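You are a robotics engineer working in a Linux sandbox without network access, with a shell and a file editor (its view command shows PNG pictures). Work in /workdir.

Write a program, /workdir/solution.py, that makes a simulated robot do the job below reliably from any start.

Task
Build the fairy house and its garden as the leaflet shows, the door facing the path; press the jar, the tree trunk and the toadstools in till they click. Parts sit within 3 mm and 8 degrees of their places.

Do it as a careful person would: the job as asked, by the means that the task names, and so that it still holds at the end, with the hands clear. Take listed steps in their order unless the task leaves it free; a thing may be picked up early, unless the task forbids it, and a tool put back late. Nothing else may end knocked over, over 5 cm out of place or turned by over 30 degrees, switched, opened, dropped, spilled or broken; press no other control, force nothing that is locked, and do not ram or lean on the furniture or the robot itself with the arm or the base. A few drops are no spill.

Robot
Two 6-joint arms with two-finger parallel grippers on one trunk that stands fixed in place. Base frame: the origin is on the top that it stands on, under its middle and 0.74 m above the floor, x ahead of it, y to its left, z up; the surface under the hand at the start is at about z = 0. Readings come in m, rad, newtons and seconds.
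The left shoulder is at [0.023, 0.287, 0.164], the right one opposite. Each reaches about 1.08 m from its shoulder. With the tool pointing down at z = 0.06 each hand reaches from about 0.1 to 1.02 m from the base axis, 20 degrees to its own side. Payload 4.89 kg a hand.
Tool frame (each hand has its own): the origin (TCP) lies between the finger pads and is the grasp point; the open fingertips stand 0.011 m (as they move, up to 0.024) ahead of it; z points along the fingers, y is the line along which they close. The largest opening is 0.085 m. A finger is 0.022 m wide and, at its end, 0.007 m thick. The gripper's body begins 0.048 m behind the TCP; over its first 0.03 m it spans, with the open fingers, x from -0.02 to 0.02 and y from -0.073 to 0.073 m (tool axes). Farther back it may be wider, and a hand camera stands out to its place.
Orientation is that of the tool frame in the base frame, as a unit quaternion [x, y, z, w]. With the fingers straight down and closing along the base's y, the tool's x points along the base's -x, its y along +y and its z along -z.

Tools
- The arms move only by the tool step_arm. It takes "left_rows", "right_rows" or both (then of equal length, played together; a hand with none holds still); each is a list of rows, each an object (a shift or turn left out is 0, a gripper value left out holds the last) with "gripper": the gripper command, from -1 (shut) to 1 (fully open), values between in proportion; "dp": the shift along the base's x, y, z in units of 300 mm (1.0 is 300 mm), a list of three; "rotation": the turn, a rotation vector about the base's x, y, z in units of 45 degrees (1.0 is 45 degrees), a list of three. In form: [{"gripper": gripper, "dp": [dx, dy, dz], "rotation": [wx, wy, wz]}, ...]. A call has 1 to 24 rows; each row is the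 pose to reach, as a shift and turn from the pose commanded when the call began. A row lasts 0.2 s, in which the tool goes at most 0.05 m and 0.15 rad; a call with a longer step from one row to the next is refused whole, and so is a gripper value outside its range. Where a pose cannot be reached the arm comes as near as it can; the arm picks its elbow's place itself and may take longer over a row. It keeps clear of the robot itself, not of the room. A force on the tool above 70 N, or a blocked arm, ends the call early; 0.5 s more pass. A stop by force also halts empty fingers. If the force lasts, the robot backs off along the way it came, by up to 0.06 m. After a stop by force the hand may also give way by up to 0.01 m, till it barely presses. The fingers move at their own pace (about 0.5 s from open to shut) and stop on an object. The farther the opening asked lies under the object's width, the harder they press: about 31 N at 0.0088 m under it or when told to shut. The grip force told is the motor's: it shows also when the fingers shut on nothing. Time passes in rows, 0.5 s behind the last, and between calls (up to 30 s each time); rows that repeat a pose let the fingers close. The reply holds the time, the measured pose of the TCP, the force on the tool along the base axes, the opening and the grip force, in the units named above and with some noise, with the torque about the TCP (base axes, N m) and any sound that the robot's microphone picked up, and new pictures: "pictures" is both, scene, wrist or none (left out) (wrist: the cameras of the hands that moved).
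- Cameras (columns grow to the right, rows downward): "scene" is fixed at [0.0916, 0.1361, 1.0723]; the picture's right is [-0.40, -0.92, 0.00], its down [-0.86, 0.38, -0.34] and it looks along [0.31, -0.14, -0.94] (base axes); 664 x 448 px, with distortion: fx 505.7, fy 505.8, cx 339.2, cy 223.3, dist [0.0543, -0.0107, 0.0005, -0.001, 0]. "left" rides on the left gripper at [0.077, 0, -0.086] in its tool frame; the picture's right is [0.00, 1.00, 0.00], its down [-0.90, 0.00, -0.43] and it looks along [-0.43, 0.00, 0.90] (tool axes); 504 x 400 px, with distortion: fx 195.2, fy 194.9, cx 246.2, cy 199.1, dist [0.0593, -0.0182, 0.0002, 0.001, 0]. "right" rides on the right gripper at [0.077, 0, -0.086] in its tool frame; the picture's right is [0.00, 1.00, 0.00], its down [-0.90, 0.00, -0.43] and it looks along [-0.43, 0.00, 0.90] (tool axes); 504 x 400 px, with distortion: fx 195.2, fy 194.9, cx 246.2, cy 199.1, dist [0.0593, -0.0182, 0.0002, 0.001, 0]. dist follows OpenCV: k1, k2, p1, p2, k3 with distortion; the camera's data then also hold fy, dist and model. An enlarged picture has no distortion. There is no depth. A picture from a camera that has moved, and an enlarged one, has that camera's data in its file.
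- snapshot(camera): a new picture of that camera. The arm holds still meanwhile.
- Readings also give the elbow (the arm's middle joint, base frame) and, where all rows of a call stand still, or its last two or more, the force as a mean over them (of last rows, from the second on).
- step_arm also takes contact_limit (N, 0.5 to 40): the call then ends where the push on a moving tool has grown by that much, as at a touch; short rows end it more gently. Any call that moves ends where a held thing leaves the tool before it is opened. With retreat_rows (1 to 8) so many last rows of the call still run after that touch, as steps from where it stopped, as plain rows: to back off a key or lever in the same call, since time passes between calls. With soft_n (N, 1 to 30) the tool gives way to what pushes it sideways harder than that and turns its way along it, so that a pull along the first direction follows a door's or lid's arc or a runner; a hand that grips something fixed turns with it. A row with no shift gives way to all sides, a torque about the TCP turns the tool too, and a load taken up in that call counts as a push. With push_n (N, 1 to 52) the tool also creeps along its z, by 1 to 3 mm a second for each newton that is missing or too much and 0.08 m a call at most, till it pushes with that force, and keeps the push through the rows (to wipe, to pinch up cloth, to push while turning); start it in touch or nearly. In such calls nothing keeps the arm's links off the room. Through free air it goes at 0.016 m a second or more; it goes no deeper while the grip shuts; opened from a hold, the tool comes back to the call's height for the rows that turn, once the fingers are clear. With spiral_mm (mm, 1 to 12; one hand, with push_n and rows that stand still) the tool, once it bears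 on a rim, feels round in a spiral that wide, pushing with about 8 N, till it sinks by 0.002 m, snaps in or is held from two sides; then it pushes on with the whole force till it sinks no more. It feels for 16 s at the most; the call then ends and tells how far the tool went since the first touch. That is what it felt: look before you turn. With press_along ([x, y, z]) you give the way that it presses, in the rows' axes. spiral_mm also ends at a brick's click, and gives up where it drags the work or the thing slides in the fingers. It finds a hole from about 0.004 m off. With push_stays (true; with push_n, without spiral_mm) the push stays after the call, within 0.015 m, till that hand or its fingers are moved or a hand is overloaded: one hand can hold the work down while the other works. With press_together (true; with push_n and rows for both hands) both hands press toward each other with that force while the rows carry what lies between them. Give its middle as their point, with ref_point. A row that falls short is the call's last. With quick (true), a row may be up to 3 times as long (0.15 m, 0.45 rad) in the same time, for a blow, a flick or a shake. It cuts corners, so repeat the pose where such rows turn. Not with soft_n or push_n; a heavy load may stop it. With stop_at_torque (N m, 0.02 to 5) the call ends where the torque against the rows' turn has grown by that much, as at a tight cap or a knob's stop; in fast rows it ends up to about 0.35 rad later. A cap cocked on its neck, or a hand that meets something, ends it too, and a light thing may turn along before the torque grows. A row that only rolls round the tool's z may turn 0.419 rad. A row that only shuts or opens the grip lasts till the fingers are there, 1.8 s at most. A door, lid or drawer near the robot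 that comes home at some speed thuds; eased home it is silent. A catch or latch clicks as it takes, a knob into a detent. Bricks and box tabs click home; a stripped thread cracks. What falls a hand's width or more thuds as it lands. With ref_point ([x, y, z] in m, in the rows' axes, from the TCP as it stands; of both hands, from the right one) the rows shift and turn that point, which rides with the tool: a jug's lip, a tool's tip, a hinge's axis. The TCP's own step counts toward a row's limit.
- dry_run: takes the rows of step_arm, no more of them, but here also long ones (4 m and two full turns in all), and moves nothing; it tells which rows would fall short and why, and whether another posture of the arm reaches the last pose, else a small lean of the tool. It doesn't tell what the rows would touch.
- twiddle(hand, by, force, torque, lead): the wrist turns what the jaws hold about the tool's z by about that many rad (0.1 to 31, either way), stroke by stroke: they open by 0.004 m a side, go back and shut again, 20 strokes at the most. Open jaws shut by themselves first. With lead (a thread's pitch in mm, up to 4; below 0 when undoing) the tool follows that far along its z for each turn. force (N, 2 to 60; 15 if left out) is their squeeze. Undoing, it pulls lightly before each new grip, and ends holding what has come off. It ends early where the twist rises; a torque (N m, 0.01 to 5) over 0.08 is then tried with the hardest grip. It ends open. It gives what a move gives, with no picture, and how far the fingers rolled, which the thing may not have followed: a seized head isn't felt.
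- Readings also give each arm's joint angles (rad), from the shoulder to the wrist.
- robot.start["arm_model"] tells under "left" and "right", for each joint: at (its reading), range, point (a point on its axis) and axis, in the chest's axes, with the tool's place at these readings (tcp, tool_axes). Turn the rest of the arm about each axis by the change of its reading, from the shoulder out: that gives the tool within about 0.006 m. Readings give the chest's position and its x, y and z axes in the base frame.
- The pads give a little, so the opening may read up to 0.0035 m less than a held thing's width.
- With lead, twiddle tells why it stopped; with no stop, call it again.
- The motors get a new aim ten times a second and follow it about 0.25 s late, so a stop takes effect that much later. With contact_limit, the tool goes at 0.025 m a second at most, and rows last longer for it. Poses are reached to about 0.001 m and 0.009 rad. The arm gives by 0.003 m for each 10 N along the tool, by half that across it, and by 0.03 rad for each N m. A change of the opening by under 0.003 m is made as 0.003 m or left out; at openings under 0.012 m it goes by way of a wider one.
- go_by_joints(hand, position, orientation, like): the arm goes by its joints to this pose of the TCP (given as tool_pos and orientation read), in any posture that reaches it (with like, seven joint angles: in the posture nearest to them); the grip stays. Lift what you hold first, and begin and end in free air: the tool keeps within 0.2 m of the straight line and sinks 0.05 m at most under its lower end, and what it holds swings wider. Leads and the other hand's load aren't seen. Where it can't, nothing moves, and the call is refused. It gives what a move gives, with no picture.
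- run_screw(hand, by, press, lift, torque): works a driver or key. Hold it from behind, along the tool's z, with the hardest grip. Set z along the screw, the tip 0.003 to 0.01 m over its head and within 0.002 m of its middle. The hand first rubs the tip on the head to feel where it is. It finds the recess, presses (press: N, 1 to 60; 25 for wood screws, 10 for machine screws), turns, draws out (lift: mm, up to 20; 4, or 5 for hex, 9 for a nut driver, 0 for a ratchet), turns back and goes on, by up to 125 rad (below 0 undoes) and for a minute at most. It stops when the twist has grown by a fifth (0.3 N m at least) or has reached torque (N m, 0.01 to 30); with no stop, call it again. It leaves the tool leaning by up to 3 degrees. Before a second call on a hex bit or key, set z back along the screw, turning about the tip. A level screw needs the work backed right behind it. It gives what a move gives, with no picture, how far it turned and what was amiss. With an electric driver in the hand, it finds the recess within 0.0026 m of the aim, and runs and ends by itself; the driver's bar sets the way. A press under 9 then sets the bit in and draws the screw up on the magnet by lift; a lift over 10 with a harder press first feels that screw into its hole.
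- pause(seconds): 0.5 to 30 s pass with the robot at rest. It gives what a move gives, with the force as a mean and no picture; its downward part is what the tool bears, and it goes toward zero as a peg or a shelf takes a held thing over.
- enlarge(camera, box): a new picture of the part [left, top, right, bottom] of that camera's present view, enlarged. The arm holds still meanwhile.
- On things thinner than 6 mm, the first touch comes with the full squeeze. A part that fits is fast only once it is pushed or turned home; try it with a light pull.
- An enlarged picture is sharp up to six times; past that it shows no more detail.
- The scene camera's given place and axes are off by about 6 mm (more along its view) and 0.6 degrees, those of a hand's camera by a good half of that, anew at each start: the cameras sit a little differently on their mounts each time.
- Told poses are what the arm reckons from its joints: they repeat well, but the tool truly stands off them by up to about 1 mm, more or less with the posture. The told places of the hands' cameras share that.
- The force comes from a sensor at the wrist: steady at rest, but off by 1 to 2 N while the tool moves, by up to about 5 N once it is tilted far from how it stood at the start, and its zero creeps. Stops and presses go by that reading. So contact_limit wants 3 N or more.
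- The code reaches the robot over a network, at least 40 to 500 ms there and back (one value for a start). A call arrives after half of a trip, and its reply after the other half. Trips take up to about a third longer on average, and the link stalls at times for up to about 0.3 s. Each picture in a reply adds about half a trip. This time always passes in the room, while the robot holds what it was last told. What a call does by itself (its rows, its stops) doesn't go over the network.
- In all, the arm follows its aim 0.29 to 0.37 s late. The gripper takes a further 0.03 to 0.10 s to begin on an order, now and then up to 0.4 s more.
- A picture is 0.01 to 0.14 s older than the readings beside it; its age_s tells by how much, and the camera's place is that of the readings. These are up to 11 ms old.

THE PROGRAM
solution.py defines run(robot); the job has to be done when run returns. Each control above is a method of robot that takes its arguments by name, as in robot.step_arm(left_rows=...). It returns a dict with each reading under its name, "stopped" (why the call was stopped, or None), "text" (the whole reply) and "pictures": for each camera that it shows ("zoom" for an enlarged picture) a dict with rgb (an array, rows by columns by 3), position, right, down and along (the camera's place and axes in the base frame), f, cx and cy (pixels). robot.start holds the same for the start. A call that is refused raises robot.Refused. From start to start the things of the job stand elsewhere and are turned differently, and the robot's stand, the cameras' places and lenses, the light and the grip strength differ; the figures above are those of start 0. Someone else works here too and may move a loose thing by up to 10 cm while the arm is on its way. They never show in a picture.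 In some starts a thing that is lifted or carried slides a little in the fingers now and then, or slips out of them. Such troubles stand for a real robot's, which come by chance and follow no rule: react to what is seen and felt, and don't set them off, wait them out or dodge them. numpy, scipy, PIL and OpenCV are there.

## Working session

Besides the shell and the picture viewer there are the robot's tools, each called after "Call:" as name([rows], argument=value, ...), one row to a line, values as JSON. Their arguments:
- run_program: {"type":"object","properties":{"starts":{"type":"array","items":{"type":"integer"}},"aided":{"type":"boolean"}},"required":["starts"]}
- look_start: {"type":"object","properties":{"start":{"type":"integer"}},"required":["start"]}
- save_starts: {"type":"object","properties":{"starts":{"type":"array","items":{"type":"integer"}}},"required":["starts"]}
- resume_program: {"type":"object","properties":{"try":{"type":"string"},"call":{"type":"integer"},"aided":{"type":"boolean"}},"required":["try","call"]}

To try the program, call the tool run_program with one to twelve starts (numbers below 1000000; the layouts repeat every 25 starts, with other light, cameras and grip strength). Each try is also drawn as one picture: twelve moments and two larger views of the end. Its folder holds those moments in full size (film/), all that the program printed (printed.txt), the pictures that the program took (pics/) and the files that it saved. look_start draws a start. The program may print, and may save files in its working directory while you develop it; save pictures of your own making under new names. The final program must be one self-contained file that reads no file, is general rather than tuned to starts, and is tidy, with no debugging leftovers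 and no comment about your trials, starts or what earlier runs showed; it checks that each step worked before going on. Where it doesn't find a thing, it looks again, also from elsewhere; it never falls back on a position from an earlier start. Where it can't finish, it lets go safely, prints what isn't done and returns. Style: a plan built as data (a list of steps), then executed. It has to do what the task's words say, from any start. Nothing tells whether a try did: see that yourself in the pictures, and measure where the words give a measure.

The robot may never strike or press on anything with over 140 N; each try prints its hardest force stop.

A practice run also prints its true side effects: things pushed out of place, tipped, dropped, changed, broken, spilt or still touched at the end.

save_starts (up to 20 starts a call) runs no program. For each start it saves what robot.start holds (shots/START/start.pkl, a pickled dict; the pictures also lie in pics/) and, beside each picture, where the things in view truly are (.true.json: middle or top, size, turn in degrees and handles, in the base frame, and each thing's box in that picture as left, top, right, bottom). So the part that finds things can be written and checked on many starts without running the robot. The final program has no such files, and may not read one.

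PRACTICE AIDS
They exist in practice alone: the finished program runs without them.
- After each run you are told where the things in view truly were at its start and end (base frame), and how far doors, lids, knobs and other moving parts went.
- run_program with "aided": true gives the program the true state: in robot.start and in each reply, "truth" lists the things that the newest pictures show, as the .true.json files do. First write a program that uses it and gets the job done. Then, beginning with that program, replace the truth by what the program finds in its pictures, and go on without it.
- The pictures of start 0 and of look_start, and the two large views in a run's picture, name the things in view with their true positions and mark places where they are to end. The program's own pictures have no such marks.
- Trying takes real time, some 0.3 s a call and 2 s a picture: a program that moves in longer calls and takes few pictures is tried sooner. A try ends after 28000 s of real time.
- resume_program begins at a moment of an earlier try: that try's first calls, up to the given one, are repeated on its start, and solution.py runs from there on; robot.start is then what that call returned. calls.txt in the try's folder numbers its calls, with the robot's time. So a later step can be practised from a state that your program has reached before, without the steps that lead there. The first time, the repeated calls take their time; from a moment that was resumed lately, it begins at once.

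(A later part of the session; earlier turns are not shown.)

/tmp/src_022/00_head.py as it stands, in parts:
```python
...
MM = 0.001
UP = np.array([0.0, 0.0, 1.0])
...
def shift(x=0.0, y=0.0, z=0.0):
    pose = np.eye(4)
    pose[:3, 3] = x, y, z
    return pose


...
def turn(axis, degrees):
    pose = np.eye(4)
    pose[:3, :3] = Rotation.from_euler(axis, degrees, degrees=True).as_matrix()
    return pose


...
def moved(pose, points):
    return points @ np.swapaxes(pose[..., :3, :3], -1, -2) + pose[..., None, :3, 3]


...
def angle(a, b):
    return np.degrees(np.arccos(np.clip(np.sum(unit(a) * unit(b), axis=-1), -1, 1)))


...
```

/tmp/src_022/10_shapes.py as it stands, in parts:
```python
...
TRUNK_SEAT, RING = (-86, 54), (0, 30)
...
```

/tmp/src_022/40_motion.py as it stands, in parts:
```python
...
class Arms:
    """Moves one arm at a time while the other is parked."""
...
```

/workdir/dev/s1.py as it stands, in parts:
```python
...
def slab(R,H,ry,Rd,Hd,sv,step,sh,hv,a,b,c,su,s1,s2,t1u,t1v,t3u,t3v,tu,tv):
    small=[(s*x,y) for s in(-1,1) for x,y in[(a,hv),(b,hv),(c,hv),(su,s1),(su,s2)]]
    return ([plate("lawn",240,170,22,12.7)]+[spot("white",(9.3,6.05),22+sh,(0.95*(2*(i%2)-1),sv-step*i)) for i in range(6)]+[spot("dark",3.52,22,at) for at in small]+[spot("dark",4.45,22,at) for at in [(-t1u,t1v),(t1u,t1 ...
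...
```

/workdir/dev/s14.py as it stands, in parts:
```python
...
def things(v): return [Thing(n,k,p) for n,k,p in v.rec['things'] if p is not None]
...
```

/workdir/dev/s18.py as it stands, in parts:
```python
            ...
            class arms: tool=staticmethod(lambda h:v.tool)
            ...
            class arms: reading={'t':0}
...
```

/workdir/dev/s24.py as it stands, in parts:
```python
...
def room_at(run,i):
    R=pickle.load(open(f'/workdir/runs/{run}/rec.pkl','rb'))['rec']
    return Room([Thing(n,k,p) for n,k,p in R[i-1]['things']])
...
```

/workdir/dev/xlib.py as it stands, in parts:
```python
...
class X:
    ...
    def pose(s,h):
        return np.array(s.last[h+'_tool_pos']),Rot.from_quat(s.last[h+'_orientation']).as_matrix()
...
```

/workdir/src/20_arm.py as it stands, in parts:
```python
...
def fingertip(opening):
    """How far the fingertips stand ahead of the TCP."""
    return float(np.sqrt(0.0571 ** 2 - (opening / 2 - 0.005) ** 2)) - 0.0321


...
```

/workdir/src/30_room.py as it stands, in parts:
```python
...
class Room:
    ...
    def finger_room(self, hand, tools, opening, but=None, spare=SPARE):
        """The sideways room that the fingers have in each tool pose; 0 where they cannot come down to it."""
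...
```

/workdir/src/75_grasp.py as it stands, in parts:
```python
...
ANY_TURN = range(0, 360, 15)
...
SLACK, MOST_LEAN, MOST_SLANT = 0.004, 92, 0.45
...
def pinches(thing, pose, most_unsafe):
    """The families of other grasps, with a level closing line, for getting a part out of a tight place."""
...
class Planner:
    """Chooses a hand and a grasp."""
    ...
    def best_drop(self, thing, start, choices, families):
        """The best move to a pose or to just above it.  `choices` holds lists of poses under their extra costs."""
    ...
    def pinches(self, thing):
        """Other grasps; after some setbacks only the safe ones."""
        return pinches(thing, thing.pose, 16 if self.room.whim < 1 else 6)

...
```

```bash
cd /workdir; for s in 52 27 46 38; do echo == $s; grep -v hunch runs/023_start$s/log.txt | sed -n '/PLAN bird #/,$p' | grep "PLAN\|examine bird\|holding\|pick_up\|in_hand\|SHOVE\|BUILT\|left the tool" | grep -v "w 16 .*tilt [34]0 " | sed 's/ True | err/ err/; s/foot moved.*seen |//; s/examine bird pic/ex/' | cut -c1-125 | awk '!/holding 1[56]/' | head -34; done
```

```text
== 52
 236.8 PLAN bird #103 left cost 4.1 w 22 open 36/36 lean 51/51 to [360.0, 195.1, 26.5] tilt 107 dir 75 yaw -77 
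 269.7   holding 22.4
 295.8 ex 37 0.76 [360.7, 194.6, 26.5] tilt 107 dir 75 yaw -70 err [0.7, 0.6, 0.5] true tilt 107 yaw -70.0
 295.8 PLAN bird #124 left cost 3.1 w 15 open 29/29 lean 3/26 to [285.0, 90.1, 29.9] tilt 84 dir 60 yaw -3 
 320.3   holding 12.9
 339.0 ex 40 0.85 [297.2, 85.0, 30.4] tilt 107 dir 108 yaw -35 err [0.2, 1.0, 0.4] true tilt 107 yaw -37.0
 339.0 PLAN bird #145 left cost 3.0 w 15 open 29/29 lean 3/26 to [285.0, 30.1, 29.9] tilt 84 dir 90 yaw 26 
 354.5   holding 10.5
 373.7 ex 43 0.88 [304.1, 25.9, 30.0] tilt 88 dir 138 yaw 61 err [0.1, 0.9, -0.0] true tilt 88 yaw 59.0
 373.7 PLAN bird #162 left cost 6.8 w 15 open 29/29 lean 2/90 to [399.6, 85.9, 106.0] tilt 0 dir -0 yaw -120 SEAT
 389.8   holding 13.9
 398.4 in_hand bird pic 45 sup 0.91  err [-0.5, 1.3, -0.6] true tilt 1 yaw -122.0
 420.7 ex 48 0.88 [399.5, 87.1, 106.3] tilt 0 dir -127 yaw -123 err [-0.5, 1.1, 0.3] true tilt 0 yaw -123.0
 434.5 PLAN bird #189 left cost 0.7 w 16 open 30/30 lean 0/0 to [399.4, 86.8, 106.0] tilt 0 dir 24 yaw -90 SEAT
 452.4 in_hand bird pic 53 sup 0.86  err [-0.4, 0.3, -0.6] true tilt 0 yaw -90.0
 470.7 ex 56 0.85 [398.7, 87.1, 106.5] tilt 0 dir 108 yaw -90 err [-1.3, 0.1, 0.5] true tilt 0 yaw -90.0
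 470.7 BUILT bird [-0.7, 0.3, 0.5] 0.3 cpu 118
 479.5 ex 58 0.84 [398.8, 86.9, 106.4] tilt 0 dir 79 yaw -89 err [-1.2, -0.1, 0.4] true tilt 0 yaw -90.0
 521.0 ex 61 0.72 [272.5, -55.9, 30.6] tilt 110 dir 94 yaw -40 err [0.5, 1.1, 0.6] true tilt 110 yaw -41.0
 521.0 PLAN bird #231 left cost 3.0 w 15 open 29/29 lean 0/26 to [285.0, 75.7, 29.8] tilt 84 dir 90 yaw 17 
 538.9   ! pick_up the fingers closed to 0 mm on the bird, which is not as planned
 579.6 ex 70 0.84 [284.0, -70.2, 30.7] tilt 110 dir -105 yaw 120 err [-1.0, -0.2, 0.7] true tilt 110 yaw 120.0
 579.6 PLAN bird #257 left cost 3.3 w 15 open 29/29 lean 0/26 to [330.0, -89.8, 29.8] tilt 84 dir -120 yaw 168 
 596.9   ! pick_up the fingers closed to 0 mm on the bird, which is not as planned
 637.4 ex 79 0.05 None True 
 661.0 ex 84 0.83 [107.8, 78.4, 8.7] tilt 110 dir -94 yaw 130 err [-0.2, -0.6, 0.7] true tilt 110 yaw 131.0
 661.0 PLAN bird #294 left cost 10.3 w 26 open 40/40 lean 17/17 to [180.0, 60.7, 8.7] tilt 110 dir -94 yaw 130 
 707.1   ! pick_up the fingers closed to 15 mm on the bird, which is not as planned
 747.3 ex 93 0.92 [74.3, 78.0, 8.9] tilt 88 dir 15 yaw 103 err [0.3, -1.0, -0.1] true tilt 88 yaw 103.0
 815.0 ex 101 0.92 [74.4, 77.9, 8.8] tilt 88 dir 15 yaw 103 err [0.4, -1.1, -0.2] true tilt 88 yaw 103.0
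 883.0 ex 109 0.90 [74.4, 78.3, 8.8] tilt 88 dir 15 yaw 103 err [0.4, -0.7, -0.2] true tilt 88 yaw 103.0
 944.1 ex 117 0.89 [74.4, 78.2, 8.8] tilt 88 dir 15 yaw 103 err [0.4, -0.8, -0.2] true tilt 88 yaw 103.0
1003.8 ex 125 0.93 [74.4, 78.1, 8.8] tilt 88 dir 15 yaw 103 err [0.4, -0.9, -0.2] true tilt 88 yaw 103.0
1066.5 ex 133 0.92 [74.5, 78.1, 8.7] tilt 88 dir 15 yaw 103 err [0.5, -0.9, -0.3] true tilt 88 yaw 103.0
== 27
 209.1 PLAN bird #103 left cost 7.1 w 22 open 36/36 lean 51/51 to [360.0, 195.7, 26.4] tilt 107 dir 75 yaw -69 
 248.2   holding 22.5
 271.0 ex 37 0.75 [358.6, 197.6, 26.8] tilt 110 dir 72 yaw -70 err [0.6, 0.6, 0.8] true tilt 110 yaw -64.0
 271.0 PLAN bird #124 left cost 3.1 w 15 open 29/29 lean 0/26 to [285.0, 90.7, 29.9] tilt 84 dir 60 yaw -8 
 292.6   holding 10.5
 310.6 ex 40 0.87 [300.1, 81.5, 30.0] tilt 88 dir 101 yaw 22 err [1.1, 0.5, -0.0] true tilt 88 yaw 23.0
 310.6 PLAN bird #146 left cost 6.4 w 15 open 29/29 lean 2/86 to [399.3, 86.5, 106.0] tilt 0 dir -104 yaw -120 SEAT
 324.2   holding 14.0
 333.6 in_hand bird pic 42 sup 0.78  err [-1.1, 2.5, 0.3] true tilt 5 yaw -120.0
 353.4 ex 45 0.87 [400.4, 86.9, 106.5] tilt 0 dir -11 yaw -121 err [-0.6, 0.9, 0.5] true tilt 1 yaw -120.0
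 366.0 PLAN bird #174 left cost 0.7 w 16 open 30/30 lean 0/0 to [399.8, 86.3, 106.0] tilt 0 dir -100 yaw -90 SEAT
 381.6 in_hand bird pic 50 sup 0.90  err [0.0, 0.3, 0.1] true tilt 1 yaw -90.0
 396.9 ex 53 0.84 [399.9, 87.5, 107.0] tilt 0 dir 66 yaw -89 err [-1.1, 0.5, 1.0] true tilt 1 yaw -90.0
 396.9 BUILT bird [0.2, 1.1, 1.0] 0.7 cpu 124
 404.7 ex 55 0.82 [399.8, 87.7, 107.1] tilt 0 dir 61 yaw -89 err [-1.2, 0.7, 1.1] true tilt 1 yaw -90.0
 437.8 ex 58 0.88 [393.5, -57.8, 30.5] tilt 107 dir 155 yaw 126 err [-0.5, 0.2, 0.5] true tilt 107 yaw 120.0
 437.8 PLAN bird #215 left cost 6.0 w 15 open 21/29 lean 3/26 to [285.0, -14.6, 29.9] tilt 84 dir 150 yaw 28 
 452.0   holding 10.7
 470.5 ex 61 0.83 [275.7, -24.5, 30.5] tilt 107 dir 115 yaw 82 err [-0.3, 0.5, 0.5] true tilt 107 yaw 80.0
 470.5 PLAN bird #234 left cost 3.0 w 15 open 29/29 lean 3/26 to [285.0, 90.4, 29.9] tilt 84 dir 120 yaw 2 
 483.9   holding 12.7
 500.4 ex 64 0.88 [272.3, 84.9, 30.5] tilt 88 dir 94 yaw -174 err [-0.7, -0.1, -0.5] true tilt 88 yaw -174.0
 500.4 PLAN bird #251 left cost 6.9 w 13 open 27/27 lean 2/90 to [398.9, 86.8, 106.0] tilt 0 dir -100 yaw 30 SEAT
 515.7   holding 11.2
 525.6 in_hand bird pic 66 sup 0.81  err [0.1, 1.1, -0.6] true tilt 3 yaw 28.0
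 544.8 ex 69 0.83 [400.4, 88.1, 106.6] tilt 0 dir 108 yaw 28 err [0.4, -0.9, 0.6] true tilt 1 yaw 28.0
 555.9 PLAN bird #280 left cost 1.0 w 16 open 30/30 lean 0/0 to [399.7, 86.3, 106.0] tilt 0 dir -97 yaw -90 SEAT
 578.4 in_hand bird pic 74 sup 0.89  err [0.2, 0.5, 0.4] true tilt 1 yaw -90.0
 592.5 ex 77 0.84 [400.0, 87.8, 106.6] tilt 0 dir 76 yaw -91 err [-1.0, 0.8, 0.6] true tilt 1 yaw -91.0
 592.5 BUILT bird [0.3, 1.4, 0.6] 0.8 cpu 152
 600.1 ex 79 0.84 [400.0, 87.9, 107.1] tilt 0 dir 79 yaw -91 err [-1.0, 0.9, 1.1] true tilt 1 yaw -91.0
 634.5 ex 82 0.85 [400.7, -52.5, 30.7] tilt 110 dir 152 yaw 108 err [-0.3, -0.5, 0.7] true tilt 110 yaw 108.0
 634.5 PLAN bird #323 left cost 1.5 w 22 open 36/36 lean 0/0 to [345.0, -74.5, 30.7] tilt 110 dir 152 yaw 108 
 675.7   holding 21.5
== 46
 216.7 PLAN bird #113 left cost 3.1 w 15 open 29/29 lean 1/20 to [345.0, 148.3, 30.1] tilt 84 dir 30 yaw 92 
 232.4   holding 14.1
 250.1 ex 39 0.90 [346.9, 146.8, 30.6] tilt 103 dir 41 yaw 180 err [-0.1, -0.2, -0.4] true tilt 103 yaw 179.0
 250.1 PLAN bird #132 left cost 3.0 w 15 open 29/29 lean 1/20 to [330.0, 88.3, 30.1] tilt 84 dir 30 yaw 92 
 263.6   holding 14.1
 266.4    #140 {} [342.4, 90.8, 71.5] [0.6, 0.4, -0.8] 0.0  in row 4 (left hand): the held thing left the tool; the commanded
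 266.4   ! transfer stopped in row 4 (left hand): the held thing left the tool; the commanded pose is now the measured one
 302.0 ex 48 0.92 [362.2, 121.0, 30.5] tilt 88 dir -144 yaw -56 err [-0.8, 1.0, -0.5] true tilt 88 yaw -56.0
 302.0 PLAN bird #159 left cost 7.0 w 12 open 26/26 lean 2/90 to [451.1, 146.2, 106.0] tilt 0 dir -27 yaw -73 SEAT
 315.1   holding 11.2
 322.5 in_hand bird pic 50 sup 0.78  err [-0.6, 1.8, -0.6] true tilt 4 yaw -70.0
 338.5 ex 53 0.83 [452.3, 146.4, 106.9] tilt 0 dir 2 yaw -70 err [-0.7, 0.4, 0.9] true tilt 1 yaw -70.0
 376.4 ex 59 0.87 [451.0, 146.0, 105.9] tilt 0 dir -67 yaw -88 err [-1.0, 1.0, -0.1] true tilt 0 yaw -88.0
 376.4 BUILT bird [-0.2, -0.3, -0.1] 0.0 cpu 114
 383.7 ex 61 0.90 [451.5, 146.0, 106.4] tilt 0 dir 153 yaw -88 err [-0.5, 1.0, 0.4] true tilt 0 yaw -88.0
 414.8 ex 64 0.91 [378.3, -28.2, 30.8] tilt 110 dir 159 yaw 116 err [-0.7, -0.2, 0.8] true tilt 110 yaw 115.0
 414.8 PLAN bird #224 left cost 3.0 w 15 open 29/29 lean 0/26 to [330.0, 103.1, 29.8] tilt 84 dir 180 yaw 72 
 430.2   holding 10.1
 445.5 ex 67 0.85 [329.3, 96.6, 32.6] tilt 111 dir 172 yaw 113 err [-0.7, -0.4, 2.6] true tilt 110 yaw 109.0
 445.5 PLAN bird #241 left cost 2.0 w 14 open 28/28 lean 1/26 to [195.0, 88.1, 8.2] tilt 84 dir 150 yaw 50 
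 459.3   holding 10.8
 477.0 ex 70 0.90 [193.7, 73.4, 8.7] tilt 89 dir 169 yaw -101 err [-0.3, 0.4, -0.3] true tilt 88 yaw -100.0
 477.0 PLAN bird #260 left cost 0.7 w 12 open 26/26 lean 8/13 to [180.0, 133.1, 8.4] tilt 84 dir 180 yaw -84 
 491.3   holding 10.8
 506.4 ex 73 0.93 [178.1, 137.6, 8.8] tilt 88 dir -178 yaw -87 err [-0.9, 0.6, -0.2] true tilt 88 yaw -86.0
 506.4 PLAN bird #277 left cost 6.9 w 12 open 26/26 lean 2/90 to [450.4, 146.8, 106.0] tilt 0 dir -19 yaw 17 SEAT
 518.7   holding 11.2
 525.4 in_hand bird pic 75 sup 0.81  err [-0.1, 0.6, -0.4] true tilt 1 yaw 18.0
 542.9 ex 78 0.86 [451.4, 146.5, 106.4] tilt 0 dir -150 yaw 19 err [0.4, -0.5, 0.4] true tilt 0 yaw 18.0
 552.6 PLAN bird #304 left cost 0.9 w 16 open 30/30 lean 0/0 to [451.2, 146.1, 106.0] tilt 0 dir -8 yaw -88 SEAT
 571.1 in_hand bird pic 83 sup 0.94  err [0.4, -0.0, -1.3] true tilt 2 yaw -88.0
 584.5 ex 86 0.85 [451.0, 145.9, 106.1] tilt 0 dir 146 yaw -88 err [-1.0, 0.9, 0.1] true tilt 0 yaw -88.0
 584.5 BUILT bird [-0.2, -0.2, 0.0] 0.4 cpu 148
 591.4 ex 88 0.88 [450.9, 145.9, 106.9] tilt 0 dir 157 yaw -88 err [-1.1, 0.9, 0.9] true tilt 0 yaw -88.0
== 38
 261.2 PLAN bird #115 left cost 2.6 w 34 open 48/48 lean 17/17 to [390.0, 174.1, 30.6] tilt 110 dir 68 yaw -66 
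 301.7   holding 33.1
 324.3 ex 42 0.89 [379.7, 197.1, 30.8] tilt 88 dir -34 yaw 57 err [-0.3, 0.1, -0.2] true tilt 88 yaw 58.0
 324.3 PLAN bird #134 right cost 7.1 w 12 open 26/26 lean 2/90 to [392.4, 14.0, 106.0] tilt 0 dir -172 yaw -91 SEAT
 349.4   holding 10.8
 362.1 in_hand bird pic 44 sup 0.94  err [-0.3, -1.3, -0.7] true tilt 9 yaw -89.0
 384.3 ex 47 0.87 [392.3, 12.4, 106.4] tilt 0 dir -85 yaw -89 err [-0.7, 0.4, 0.4] true tilt 1 yaw -89.0
 397.2 PLAN bird #167 right cost 1.2 w 16 open 30/30 lean 0/0 to [391.2, 14.0, 106.0] tilt 0 dir 175 yaw 89 SEAT
 419.3 in_hand bird pic 52 sup 0.93  err [-0.3, 0.1, -0.3] true tilt 1 yaw 89.0
 435.9 ex 55 0.85 [390.4, 12.6, 107.2] tilt 0 dir -119 yaw 89 err [0.4, -0.4, 1.2] true tilt 1 yaw 88.0
 435.9 BUILT bird [-0.8, -1.4, 1.2] 0.3 cpu 130
 444.2 ex 57 0.85 [390.2, 12.7, 106.7] tilt 0 dir -110 yaw 89 err [0.2, -0.3, 0.7] true tilt 1 yaw 88.0
 486.7 ex 60 0.80 [230.7, 71.8, 8.8] tilt 110 dir 72 yaw -69 err [0.7, -0.2, 0.8] true tilt 110 yaw -63.0
 486.7 PLAN bird #210 left cost 3.2 w 15 open 29/29 lean 0/26 to [240.0, 129.0, 7.8] tilt 84 dir 60 yaw -9 
 509.0   holding 10.4
 526.8 ex 63 0.84 [254.7, 120.4, 8.2] tilt 88 dir 108 yaw -171 err [-0.3, -0.6, 0.2] true tilt 88 yaw -172.0
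 526.8 PLAN bird #228 left cost 6.9 w 15 open 29/29 lean 2/90 to [392.4, 13.8, 106.0] tilt 0 dir 175 yaw -106 SEAT
 541.5   holding 14.0
 551.2 in_hand bird pic 65 sup 0.80  err [-0.9, 0.3, -0.5] true tilt 2 yaw -109.0
 571.6 ex 68 0.86 [391.9, 12.7, 106.4] tilt 0 dir -29 yaw -108 err [-1.1, -0.3, 0.4] true tilt 0 yaw -108.0
 584.5 PLAN bird #257 left cost 1.1 w 16 open 30/30 lean 0/0 to [390.4, 13.6, 106.0] tilt 0 dir 164 yaw 89 SEAT
 607.8 in_hand bird pic 73 sup 0.63  err [-1.9, -0.4, -1.6] true tilt 4 yaw 89.0
 624.3 ex 76 0.86 [390.3, 12.7, 106.5] tilt 0 dir -139 yaw 88 err [-0.7, -0.3, 0.5] true tilt 1 yaw 88.0
 624.3 BUILT bird [-0.2, -0.9, 0.5] 0.5 cpu 152
 632.7 ex 78 0.86 [390.1, 12.5, 107.0] tilt 0 dir -104 yaw 88 err [-0.9, -0.5, 1.0] true tilt 1 yaw 88.0
 673.0 ex 81 0.86 [401.7, 174.4, 30.4] tilt 89 dir 5 yaw 97 err [-1.3, 0.4, -0.6] true tilt 88 yaw 97.0
 673.0 PLAN bird #300 left cost 7.3 w 13 open 27/27 lean 1/90 to [391.5, 13.3, 106.0] tilt 0 dir 164 yaw -121 SEAT
 691.7   holding 11.2
 701.2 in_hand bird pic 83 sup 0.72  err [-0.9, -0.3, -1.1] true tilt 3 yaw -128.0
 719.9 ex 86 0.87 [391.1, 11.5, 106.0] tilt 0 dir -109 yaw -129 err [-0.9, -0.5, 0.0] true tilt 1 yaw -128.0
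 732.6 PLAN bird #329 left cost 1.1 w 16 open 30/30 lean 0/0 to [390.4, 13.7, 106.0] tilt 0 dir 152 yaw 89 SEAT
 753.9 in_hand bird pic 91 sup 0.88  err [-1.6, -0.6, -0.6] true tilt 1 yaw 89.0
 770.3 ex 94 0.86 [390.6, 11.4, 107.0] tilt 0 dir -81 yaw 89 err [-0.4, -0.6, 1.0] true tilt 1 yaw 89.0
 811.3 ex 100 0.86 [390.6, 12.0, 106.6] tilt 0 dir -15 yaw 87 err [-0.4, 0.0, 0.6] true tilt 1 yaw 88.0
```

```bash
cd /workdir && grep -v hunch runs/023_start27/log.txt | sed -n '/PLAN bird #323/,$p' | grep "PLAN\|examine bird\|holding\|pick_up\|in_hand\|SHOVE\|BUILT\|left the tool" | sed 's/ True | err/ err/; s/foot moved.*seen |//; s/examine bird pic/ex/' | cut -c1-125 | head -14;  grep -v hunch runs/023_start7/log.txt | sed -n '/LAY DOWN left side/,$p' | grep "PLAN\|examine\|holding\|pick_up\|SHOVE\|BUILT\|left the tool" | sed 's/ True | err/ err/; s/foot moved.*seen |//; s/examine //' | cut -c1-145 | head -36; cd dev; cat > s35.py <<'E'
from s24 import *
import time
class Rb: start={}
run,i='023_start52',62
room=room_at(run,i); arms=Arms(Rb,room); arms.active='left'; pl=Planner(arms); th=room.things['bird']
seat=room.slab.pose@shift(*np.r_[TRUNK_SEAT,89]*MM)
for tilt,roll in ((103,168),(104,156),(107,-169),(110,-161),(110,-19),(88,168)):
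    A=turn('z',0)@turn('y',-tilt)@turn('z',-roll); A=shift(*-moved(A,th.middle)[0])@A; th.pose=shift(.3,.05,.022-moved(A,th.points)[:,2].min())@A
    t=time.time(); F=pinches(th,th.pose,16); print(tilt,roll,'%.1fs'%(time.time()-t))
    for f in sorted(F,key=lambda f:f.width):
        pitch=angle(f.tools[:,:3,2],-UP); ok=(room.finger_room('left',th.pose@f.tools,f.width+SLACK,th)>0)
        good=ok&(pitch<93)&(np.abs(f.tools[:,2,1])<.45)
        if good.any():
            j=np.flatnonzero(good)[f.costs[good].argmin()]; T=f.tools[j]@shift(z=fingertip(f.width))
            m=pl.best_drop(th,th.pose,{0:[seat@turn('z',a) for a in ANY_TURN]},[f])
            print('   w',f.width,'n',ok.sum(),good.sum(),'best cost %.1f'%f.costs[j],'pitch %.0f'%pitch[j],'slant %.0f'%(90-angle(T[:3,1],UP)),'tip',(T[:3,3]*1000).round(1), None if m is None else 'move %.1f drop %.0f'%(m.cost,(m.end[2,3]-seat[2,3])*1000))
E
python3 s35.py
```

```text
 634.5 PLAN bird #323 left cost 1.5 w 22 open 36/36 lean 0/0 to [345.0, -74.5, 30.7] tilt 110 dir 152 yaw 108 
 675.7   holding 21.5
 694.6 ex 85 0.90 [344.5, -75.2, 30.7] tilt 110 dir 153 yaw 110 err [-0.5, -0.2, 0.7] true tilt 110 yaw 109.0
 694.6 PLAN bird #342 left cost 3.0 w 15 open 29/29 lean 0/26 to [285.0, -14.5, 29.8] tilt 84 dir 180 yaw 72 
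 709.4   holding 10.0
 725.8 ex 88 0.88 [285.9, -35.2, 30.2] tilt 88 dir 128 yaw -130 err [-0.1, -0.2, 0.2] true tilt 88 yaw -131.0
 725.8 PLAN bird #359 left cost 6.8 w 15 open 29/29 lean 2/90 to [398.6, 86.6, 106.0] tilt 0 dir -97 yaw 60 SEAT
 739.3   holding 14.0
 747.4 in_hand bird pic 90 sup 0.84  err [-0.6, 1.8, -0.8] true tilt 1 yaw 58.0
 767.2 ex 93 0.83 [397.8, 88.2, 106.6] tilt 0 dir 144 yaw 57 err [0.8, -0.8, 0.6] true tilt 1 yaw 57.0
 779.1 PLAN bird #386 left cost 1.1 w 16 open 30/30 lean 0/0 to [399.8, 86.5, 106.0] tilt 0 dir -89 yaw -90 SEAT
 791.9   holding 16.0
 798.6 in_hand bird pic 98 sup 0.89  err [-0.5, 0.0, 1.3] true tilt 1 yaw -90.0
 813.1 ex 101 0.88 [399.7, 86.5, 107.0] tilt 0 dir 134 yaw -90 err [-1.3, -0.5, 1.0] true tilt 0 yaw -90.0
 531.2 PLAN left side fence #216 right cost 1.3 w 58 open 72/72 lean 15/10 to [322.4, -201.9, 46.9] tilt 25 dir -21 yaw 69 
 547.5   holding 57.6
 569.3 left side fence pic 61 0.23 None True 
 603.9 left side fence pic 66 0.62 [327.3, -220.5, 16.5] tilt 90 dir -4 yaw 86 err [0.3, 0.5, -0.5] true tilt 90 yaw -94.0
 610.9 left side fence pic 68 0.61 [326.8, -220.9, 16.9] tilt 90 dir -4 yaw 86 err [-0.2, 0.1, -0.1] true tilt 90 yaw -94.0
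 623.4 right front fence pic 70 0.78 [275.0, -161.8, 29.7] tilt 0 dir 44 yaw 90 err [0.0, 0.2, 0.7] true tilt 0 yaw -90.0
 623.4 PLAN right front fence #256 right cost 0.1 w 6 open 20/20 lean 0/0 to [420.0, -163.2, 40.0] tilt 0 dir 44 yaw 90 
 640.1   holding 6.5
 659.2 left side fence pic 73 0.64 [327.1, -220.9, 17.0] tilt 90 dir -4 yaw 86 err [0.1, 0.1, -0.0] true tilt 90 yaw -94.0
 659.2 PLAN left side fence #275 right cost 19.0 w 32 open 38/46 lean 0/0 to [300.0, -178.2, 35.0] tilt 90 dir -4 yaw 86 
 682.0   ! pick_up the fingers closed to 35 mm on the left side fence, which is not as planned
 720.6 left side fence pic 82 0.63 [327.3, -220.4, 16.3] tilt 90 dir -5 yaw 85 err [-0.7, 0.6, -0.7] true tilt 90 yaw -95.0
 720.6 SHOVE left side fence left [294.5, -187.6, 51.7, 166.3, 68.9, -0.0] [337.9, -231.0, 51.7]
 767.1 left side fence pic 85 0.19 None True 
 791.1 left side fence pic 90 0.59 [332.3, -229.9, 13.5] tilt 90 dir -0 yaw 90 err [0.3, 0.1, -0.5] true tilt 90 yaw -90.0
 791.1 PLAN left side fence #331 right cost 1.7 w 34 open 44/48 lean 0/0 to [330.0, -178.1, 31.5] tilt 90 dir -0 yaw 90 
 831.3   holding 33.1
 847.8 left side fence pic 93 0.68 [329.4, -176.6, 21.2] tilt 90 dir 1 yaw 91 err [0.4, 0.4, 0.2] true tilt 90 yaw -89.0
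 847.8 PLAN left side fence #348 left cost 7.2 w 58 open 72/72 lean 37/53 to [440.0, 31.8, 33.0] tilt 0 dir -146 yaw -174 SEAT
 870.1   holding 58.0
 893.1 left side fence pic 98 0.68 [440.1, 31.4, 32.9] tilt 0 dir -59 yaw -174 err [-0.9, 0.4, -0.1] true tilt 0 yaw 6.0
 893.1 BUILT left side fence [0.0, -0.4, -0.1] 0.3 cpu 290
 907.2 right front fence pic 100 0.74 [419.2, -163.8, 40.2] tilt 0 dir 149 yaw 90 err [0.2, 0.2, 0.2] true tilt 0 yaw -90.0
 907.2 PLAN right front fence #377 right cost 1.3 w 58 open 72/72 lean 15/10 to [392.5, -217.1, 46.9] tilt 25 dir 10 yaw 100 
 927.4   holding 58.0
 944.4 right front fence pic 103 0.19 None True 
 965.5 right front fence pic 109 0.47 [484.0, -239.2, 3.2] tilt 90 dir 132 yaw -138 err [0.0, -0.2, 0.2] true tilt 90 yaw -138.0
 965.5 PLAN right front fence #407 right cost 2.8 w 58 open 72/72 lean 0/0 to [375.0, -178.1, 21.2] tilt 90 dir 72 yaw 162 
 984.8   holding 58.0
1004.7 right front fence pic 112 0.67 [373.8, -178.6, 21.3] tilt 90 dir 72 yaw 162 err [-0.2, 0.4, 0.3] true tilt 90 yaw 162.0
1004.7 PLAN right front fence #426 left cost 11.7 w 58 open 72/66 lean 45/45 to [476.5, 215.1, 39.0] tilt 0 dir -146 yaw 96 SEAT
1018.7   ! pick_up the right front fence is not where it was
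1058.2 right front fence pic 121 0.71 [442.8, -174.1, 21.4] tilt 90 dir 70 yaw 160 err [0.8, 0.9, 0.4] true tilt 90 yaw 160.0
1058.2 PLAN right front fence #451 left cost 9.9 w 58 open 64/66 lean 53/38 to [476.6, 215.1, 33.0] tilt 0 dir -156 yaw 96 SEAT
1076.4   holding 57.6
1100.0 right front fence pic 126 0.55 [477.2, 215.2, 32.6] tilt 0 dir -10 yaw 96 err [0.2, 0.2, -0.4] true tilt 0 yaw 96.0
103 168 3.4s
   w 0.006 n 63 32 best cost 2.3 pitch 86 slant 0 tip [ 6.6 -1.4 -3.5] None
   w 0.014 n 36 16 best cost 8.9 pitch 87 slant -15 tip [ 5.9 -4.7  6.1] None
   w 0.016 n 29 14 best cost 1.9 pitch 87 slant -15 tip [ 5.6 -4.   8.5] None
   w 0.02 n 86 8 best cost 6.5 pitch 86 slant 0 tip [ 5.7  1.1 12.7] move 22.1 drop 0
   w 0.022 n 459 96 best cost 1.0 pitch 70 slant -15 tip [ 2.8  3.8 14.4] move 14.5 drop 3
   w 0.024 n 163 4 best cost 17.4 pitch 87 slant -15 tip [ 3.9 -0.9 18.7] None
104 156 4.1s
   w 0.006 n 61 32 best cost 2.3 pitch 87 slant -0 tip [ 6.2 -2.8 -3.4] None
   w 0.014 n 27 14 best cost 8.9 pitch 88 slant 15 tip [ 4.7 -5.8  6.2] None
   w 0.016 n 29 12 best cost 1.9 pitch 88 slant -15 tip [ 4.8 -5.2  8.6] None
   w 0.02 n 177 30 best cost 9.2 pitch 88 slant -15 tip [ 3.2  3.7 31.4] move 16.2 drop 0
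   w 0.022 n 597 144 best cost 2.8 pitch 71 slant 15 tip [5.6 3.4 9.9] move 14.3 drop 3
107 -169 4.1s
   w 0.006 n 60 31 best cost 2.3 pitch 90 slant 0 tip [ 6.9  1.3 -3. ] None
   w 0.014 n 70 26 best cost 8.8 pitch 91 slant 14 tip [ 7.3 -2.   6.5] move 22.9 drop 0
   w 0.016 n 43 12 best cost 1.9 pitch 91 slant 14 tip [ 7.3 -1.4  9. ] None
   w 0.02 n 67 6 best cost 12.7 pitch 74 slant -14 tip [ 1.   3.2 16.6] move 28.1 drop 6
   w 0.022 n 265 68 best cost 4.0 pitch 74 slant -14 tip [ 1.4  4.6 14.5] move 17.8 drop 6
   w 0.024 n 126 16 best cost 7.3 pitch 90 slant -0 tip [ 2.9  1.5 21.5] move 12.6 drop 0
   w 0.026000000000000002 n 222 28 best cost 4.2 pitch 91 slant -14 tip [ 3.9 -0.3 19.5] move 16.2 drop 6
110 -161 4.1s
   w 0.006 n 60 20 best cost 2.3 pitch 93 slant 0 tip [ 6.8  2.3 -2.6] None
   w 0.012 n 8 2 best cost 18.0 pitch 77 slant -14 tip [-0.5 -4.5 27.3] move 24.8 drop 0
   w 0.014 n 84 17 best cost 10.2 pitch 93 slant 0 tip [6.7 2.3 6. ] move 24.2 drop 3
   w 0.016 n 43 2 best cost 17.4 pitch 76 slant 0 tip [5.5 1.8 6.2] None
   w 0.02 n 98 12 best cost 10.5 pitch 77 slant -14 tip [2.6 6.1 9.9] None
   w 0.022 n 183 17 best cost 4.2 pitch 77 slant -14 tip [ 1.8  5.7 12.4] None
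110 -19 4.2s
   w 0.006 n 56 16 best cost 2.3 pitch 93 slant 0 tip [-6.8  2.3 -2.6] None
   w 0.014 n 77 15 best cost 8.4 pitch 77 slant -14 tip [-7.2 -1.5  4.8] None
   w 0.016 n 69 18 best cost 1.8 pitch 77 slant 14 tip [-6.1 -1.2  7.2] None
   w 0.022 n 149 9 best cost 4.8 pitch 93 slant 0 tip [-4.9  4.4 13.9] None
   w 0.026000000000000002 n 172 12 best cost 8.1 pitch 77 slant -14 tip [-2.3 -0.7 16.7] None
88 168 4.4s
   w 0.006 n 47 34 best cost 2.3 pitch 71 slant -0 tip [ 3.  -0.6 -5. ] None
   w 0.014 n 43 32 best cost 5.6 pitch 88 slant -15 tip [ 5.5 -6.9 35.1] move 12.8 drop 0
   w 0.016 n 35 24 best cost 2.1 pitch 88 slant -15 tip [ 6.2 -3.7  8.7] move 18.3 drop 0
   w 0.02 n 117 10 best cost 10.3 pitch 55 slant -15 tip [ 1.6  2.  21.6] move 19.1 drop 3
   w 0.022 n 469 162 best cost 1.0 pitch 55 slant -15 tip [ 1.7  4.  13.9] move 10.3 drop 3
   w 0.024 n 229 72 best cost 7.5 pitch 88 slant 0 tip [ 6.9 -0.6 22.5] move 11.0 drop 0
   w 0.026000000000000002 n 118 56 best cost 4.6 pitch 72 slant 15 tip [ 3.6 -1.8 18.2] move 12.5 drop 0
```

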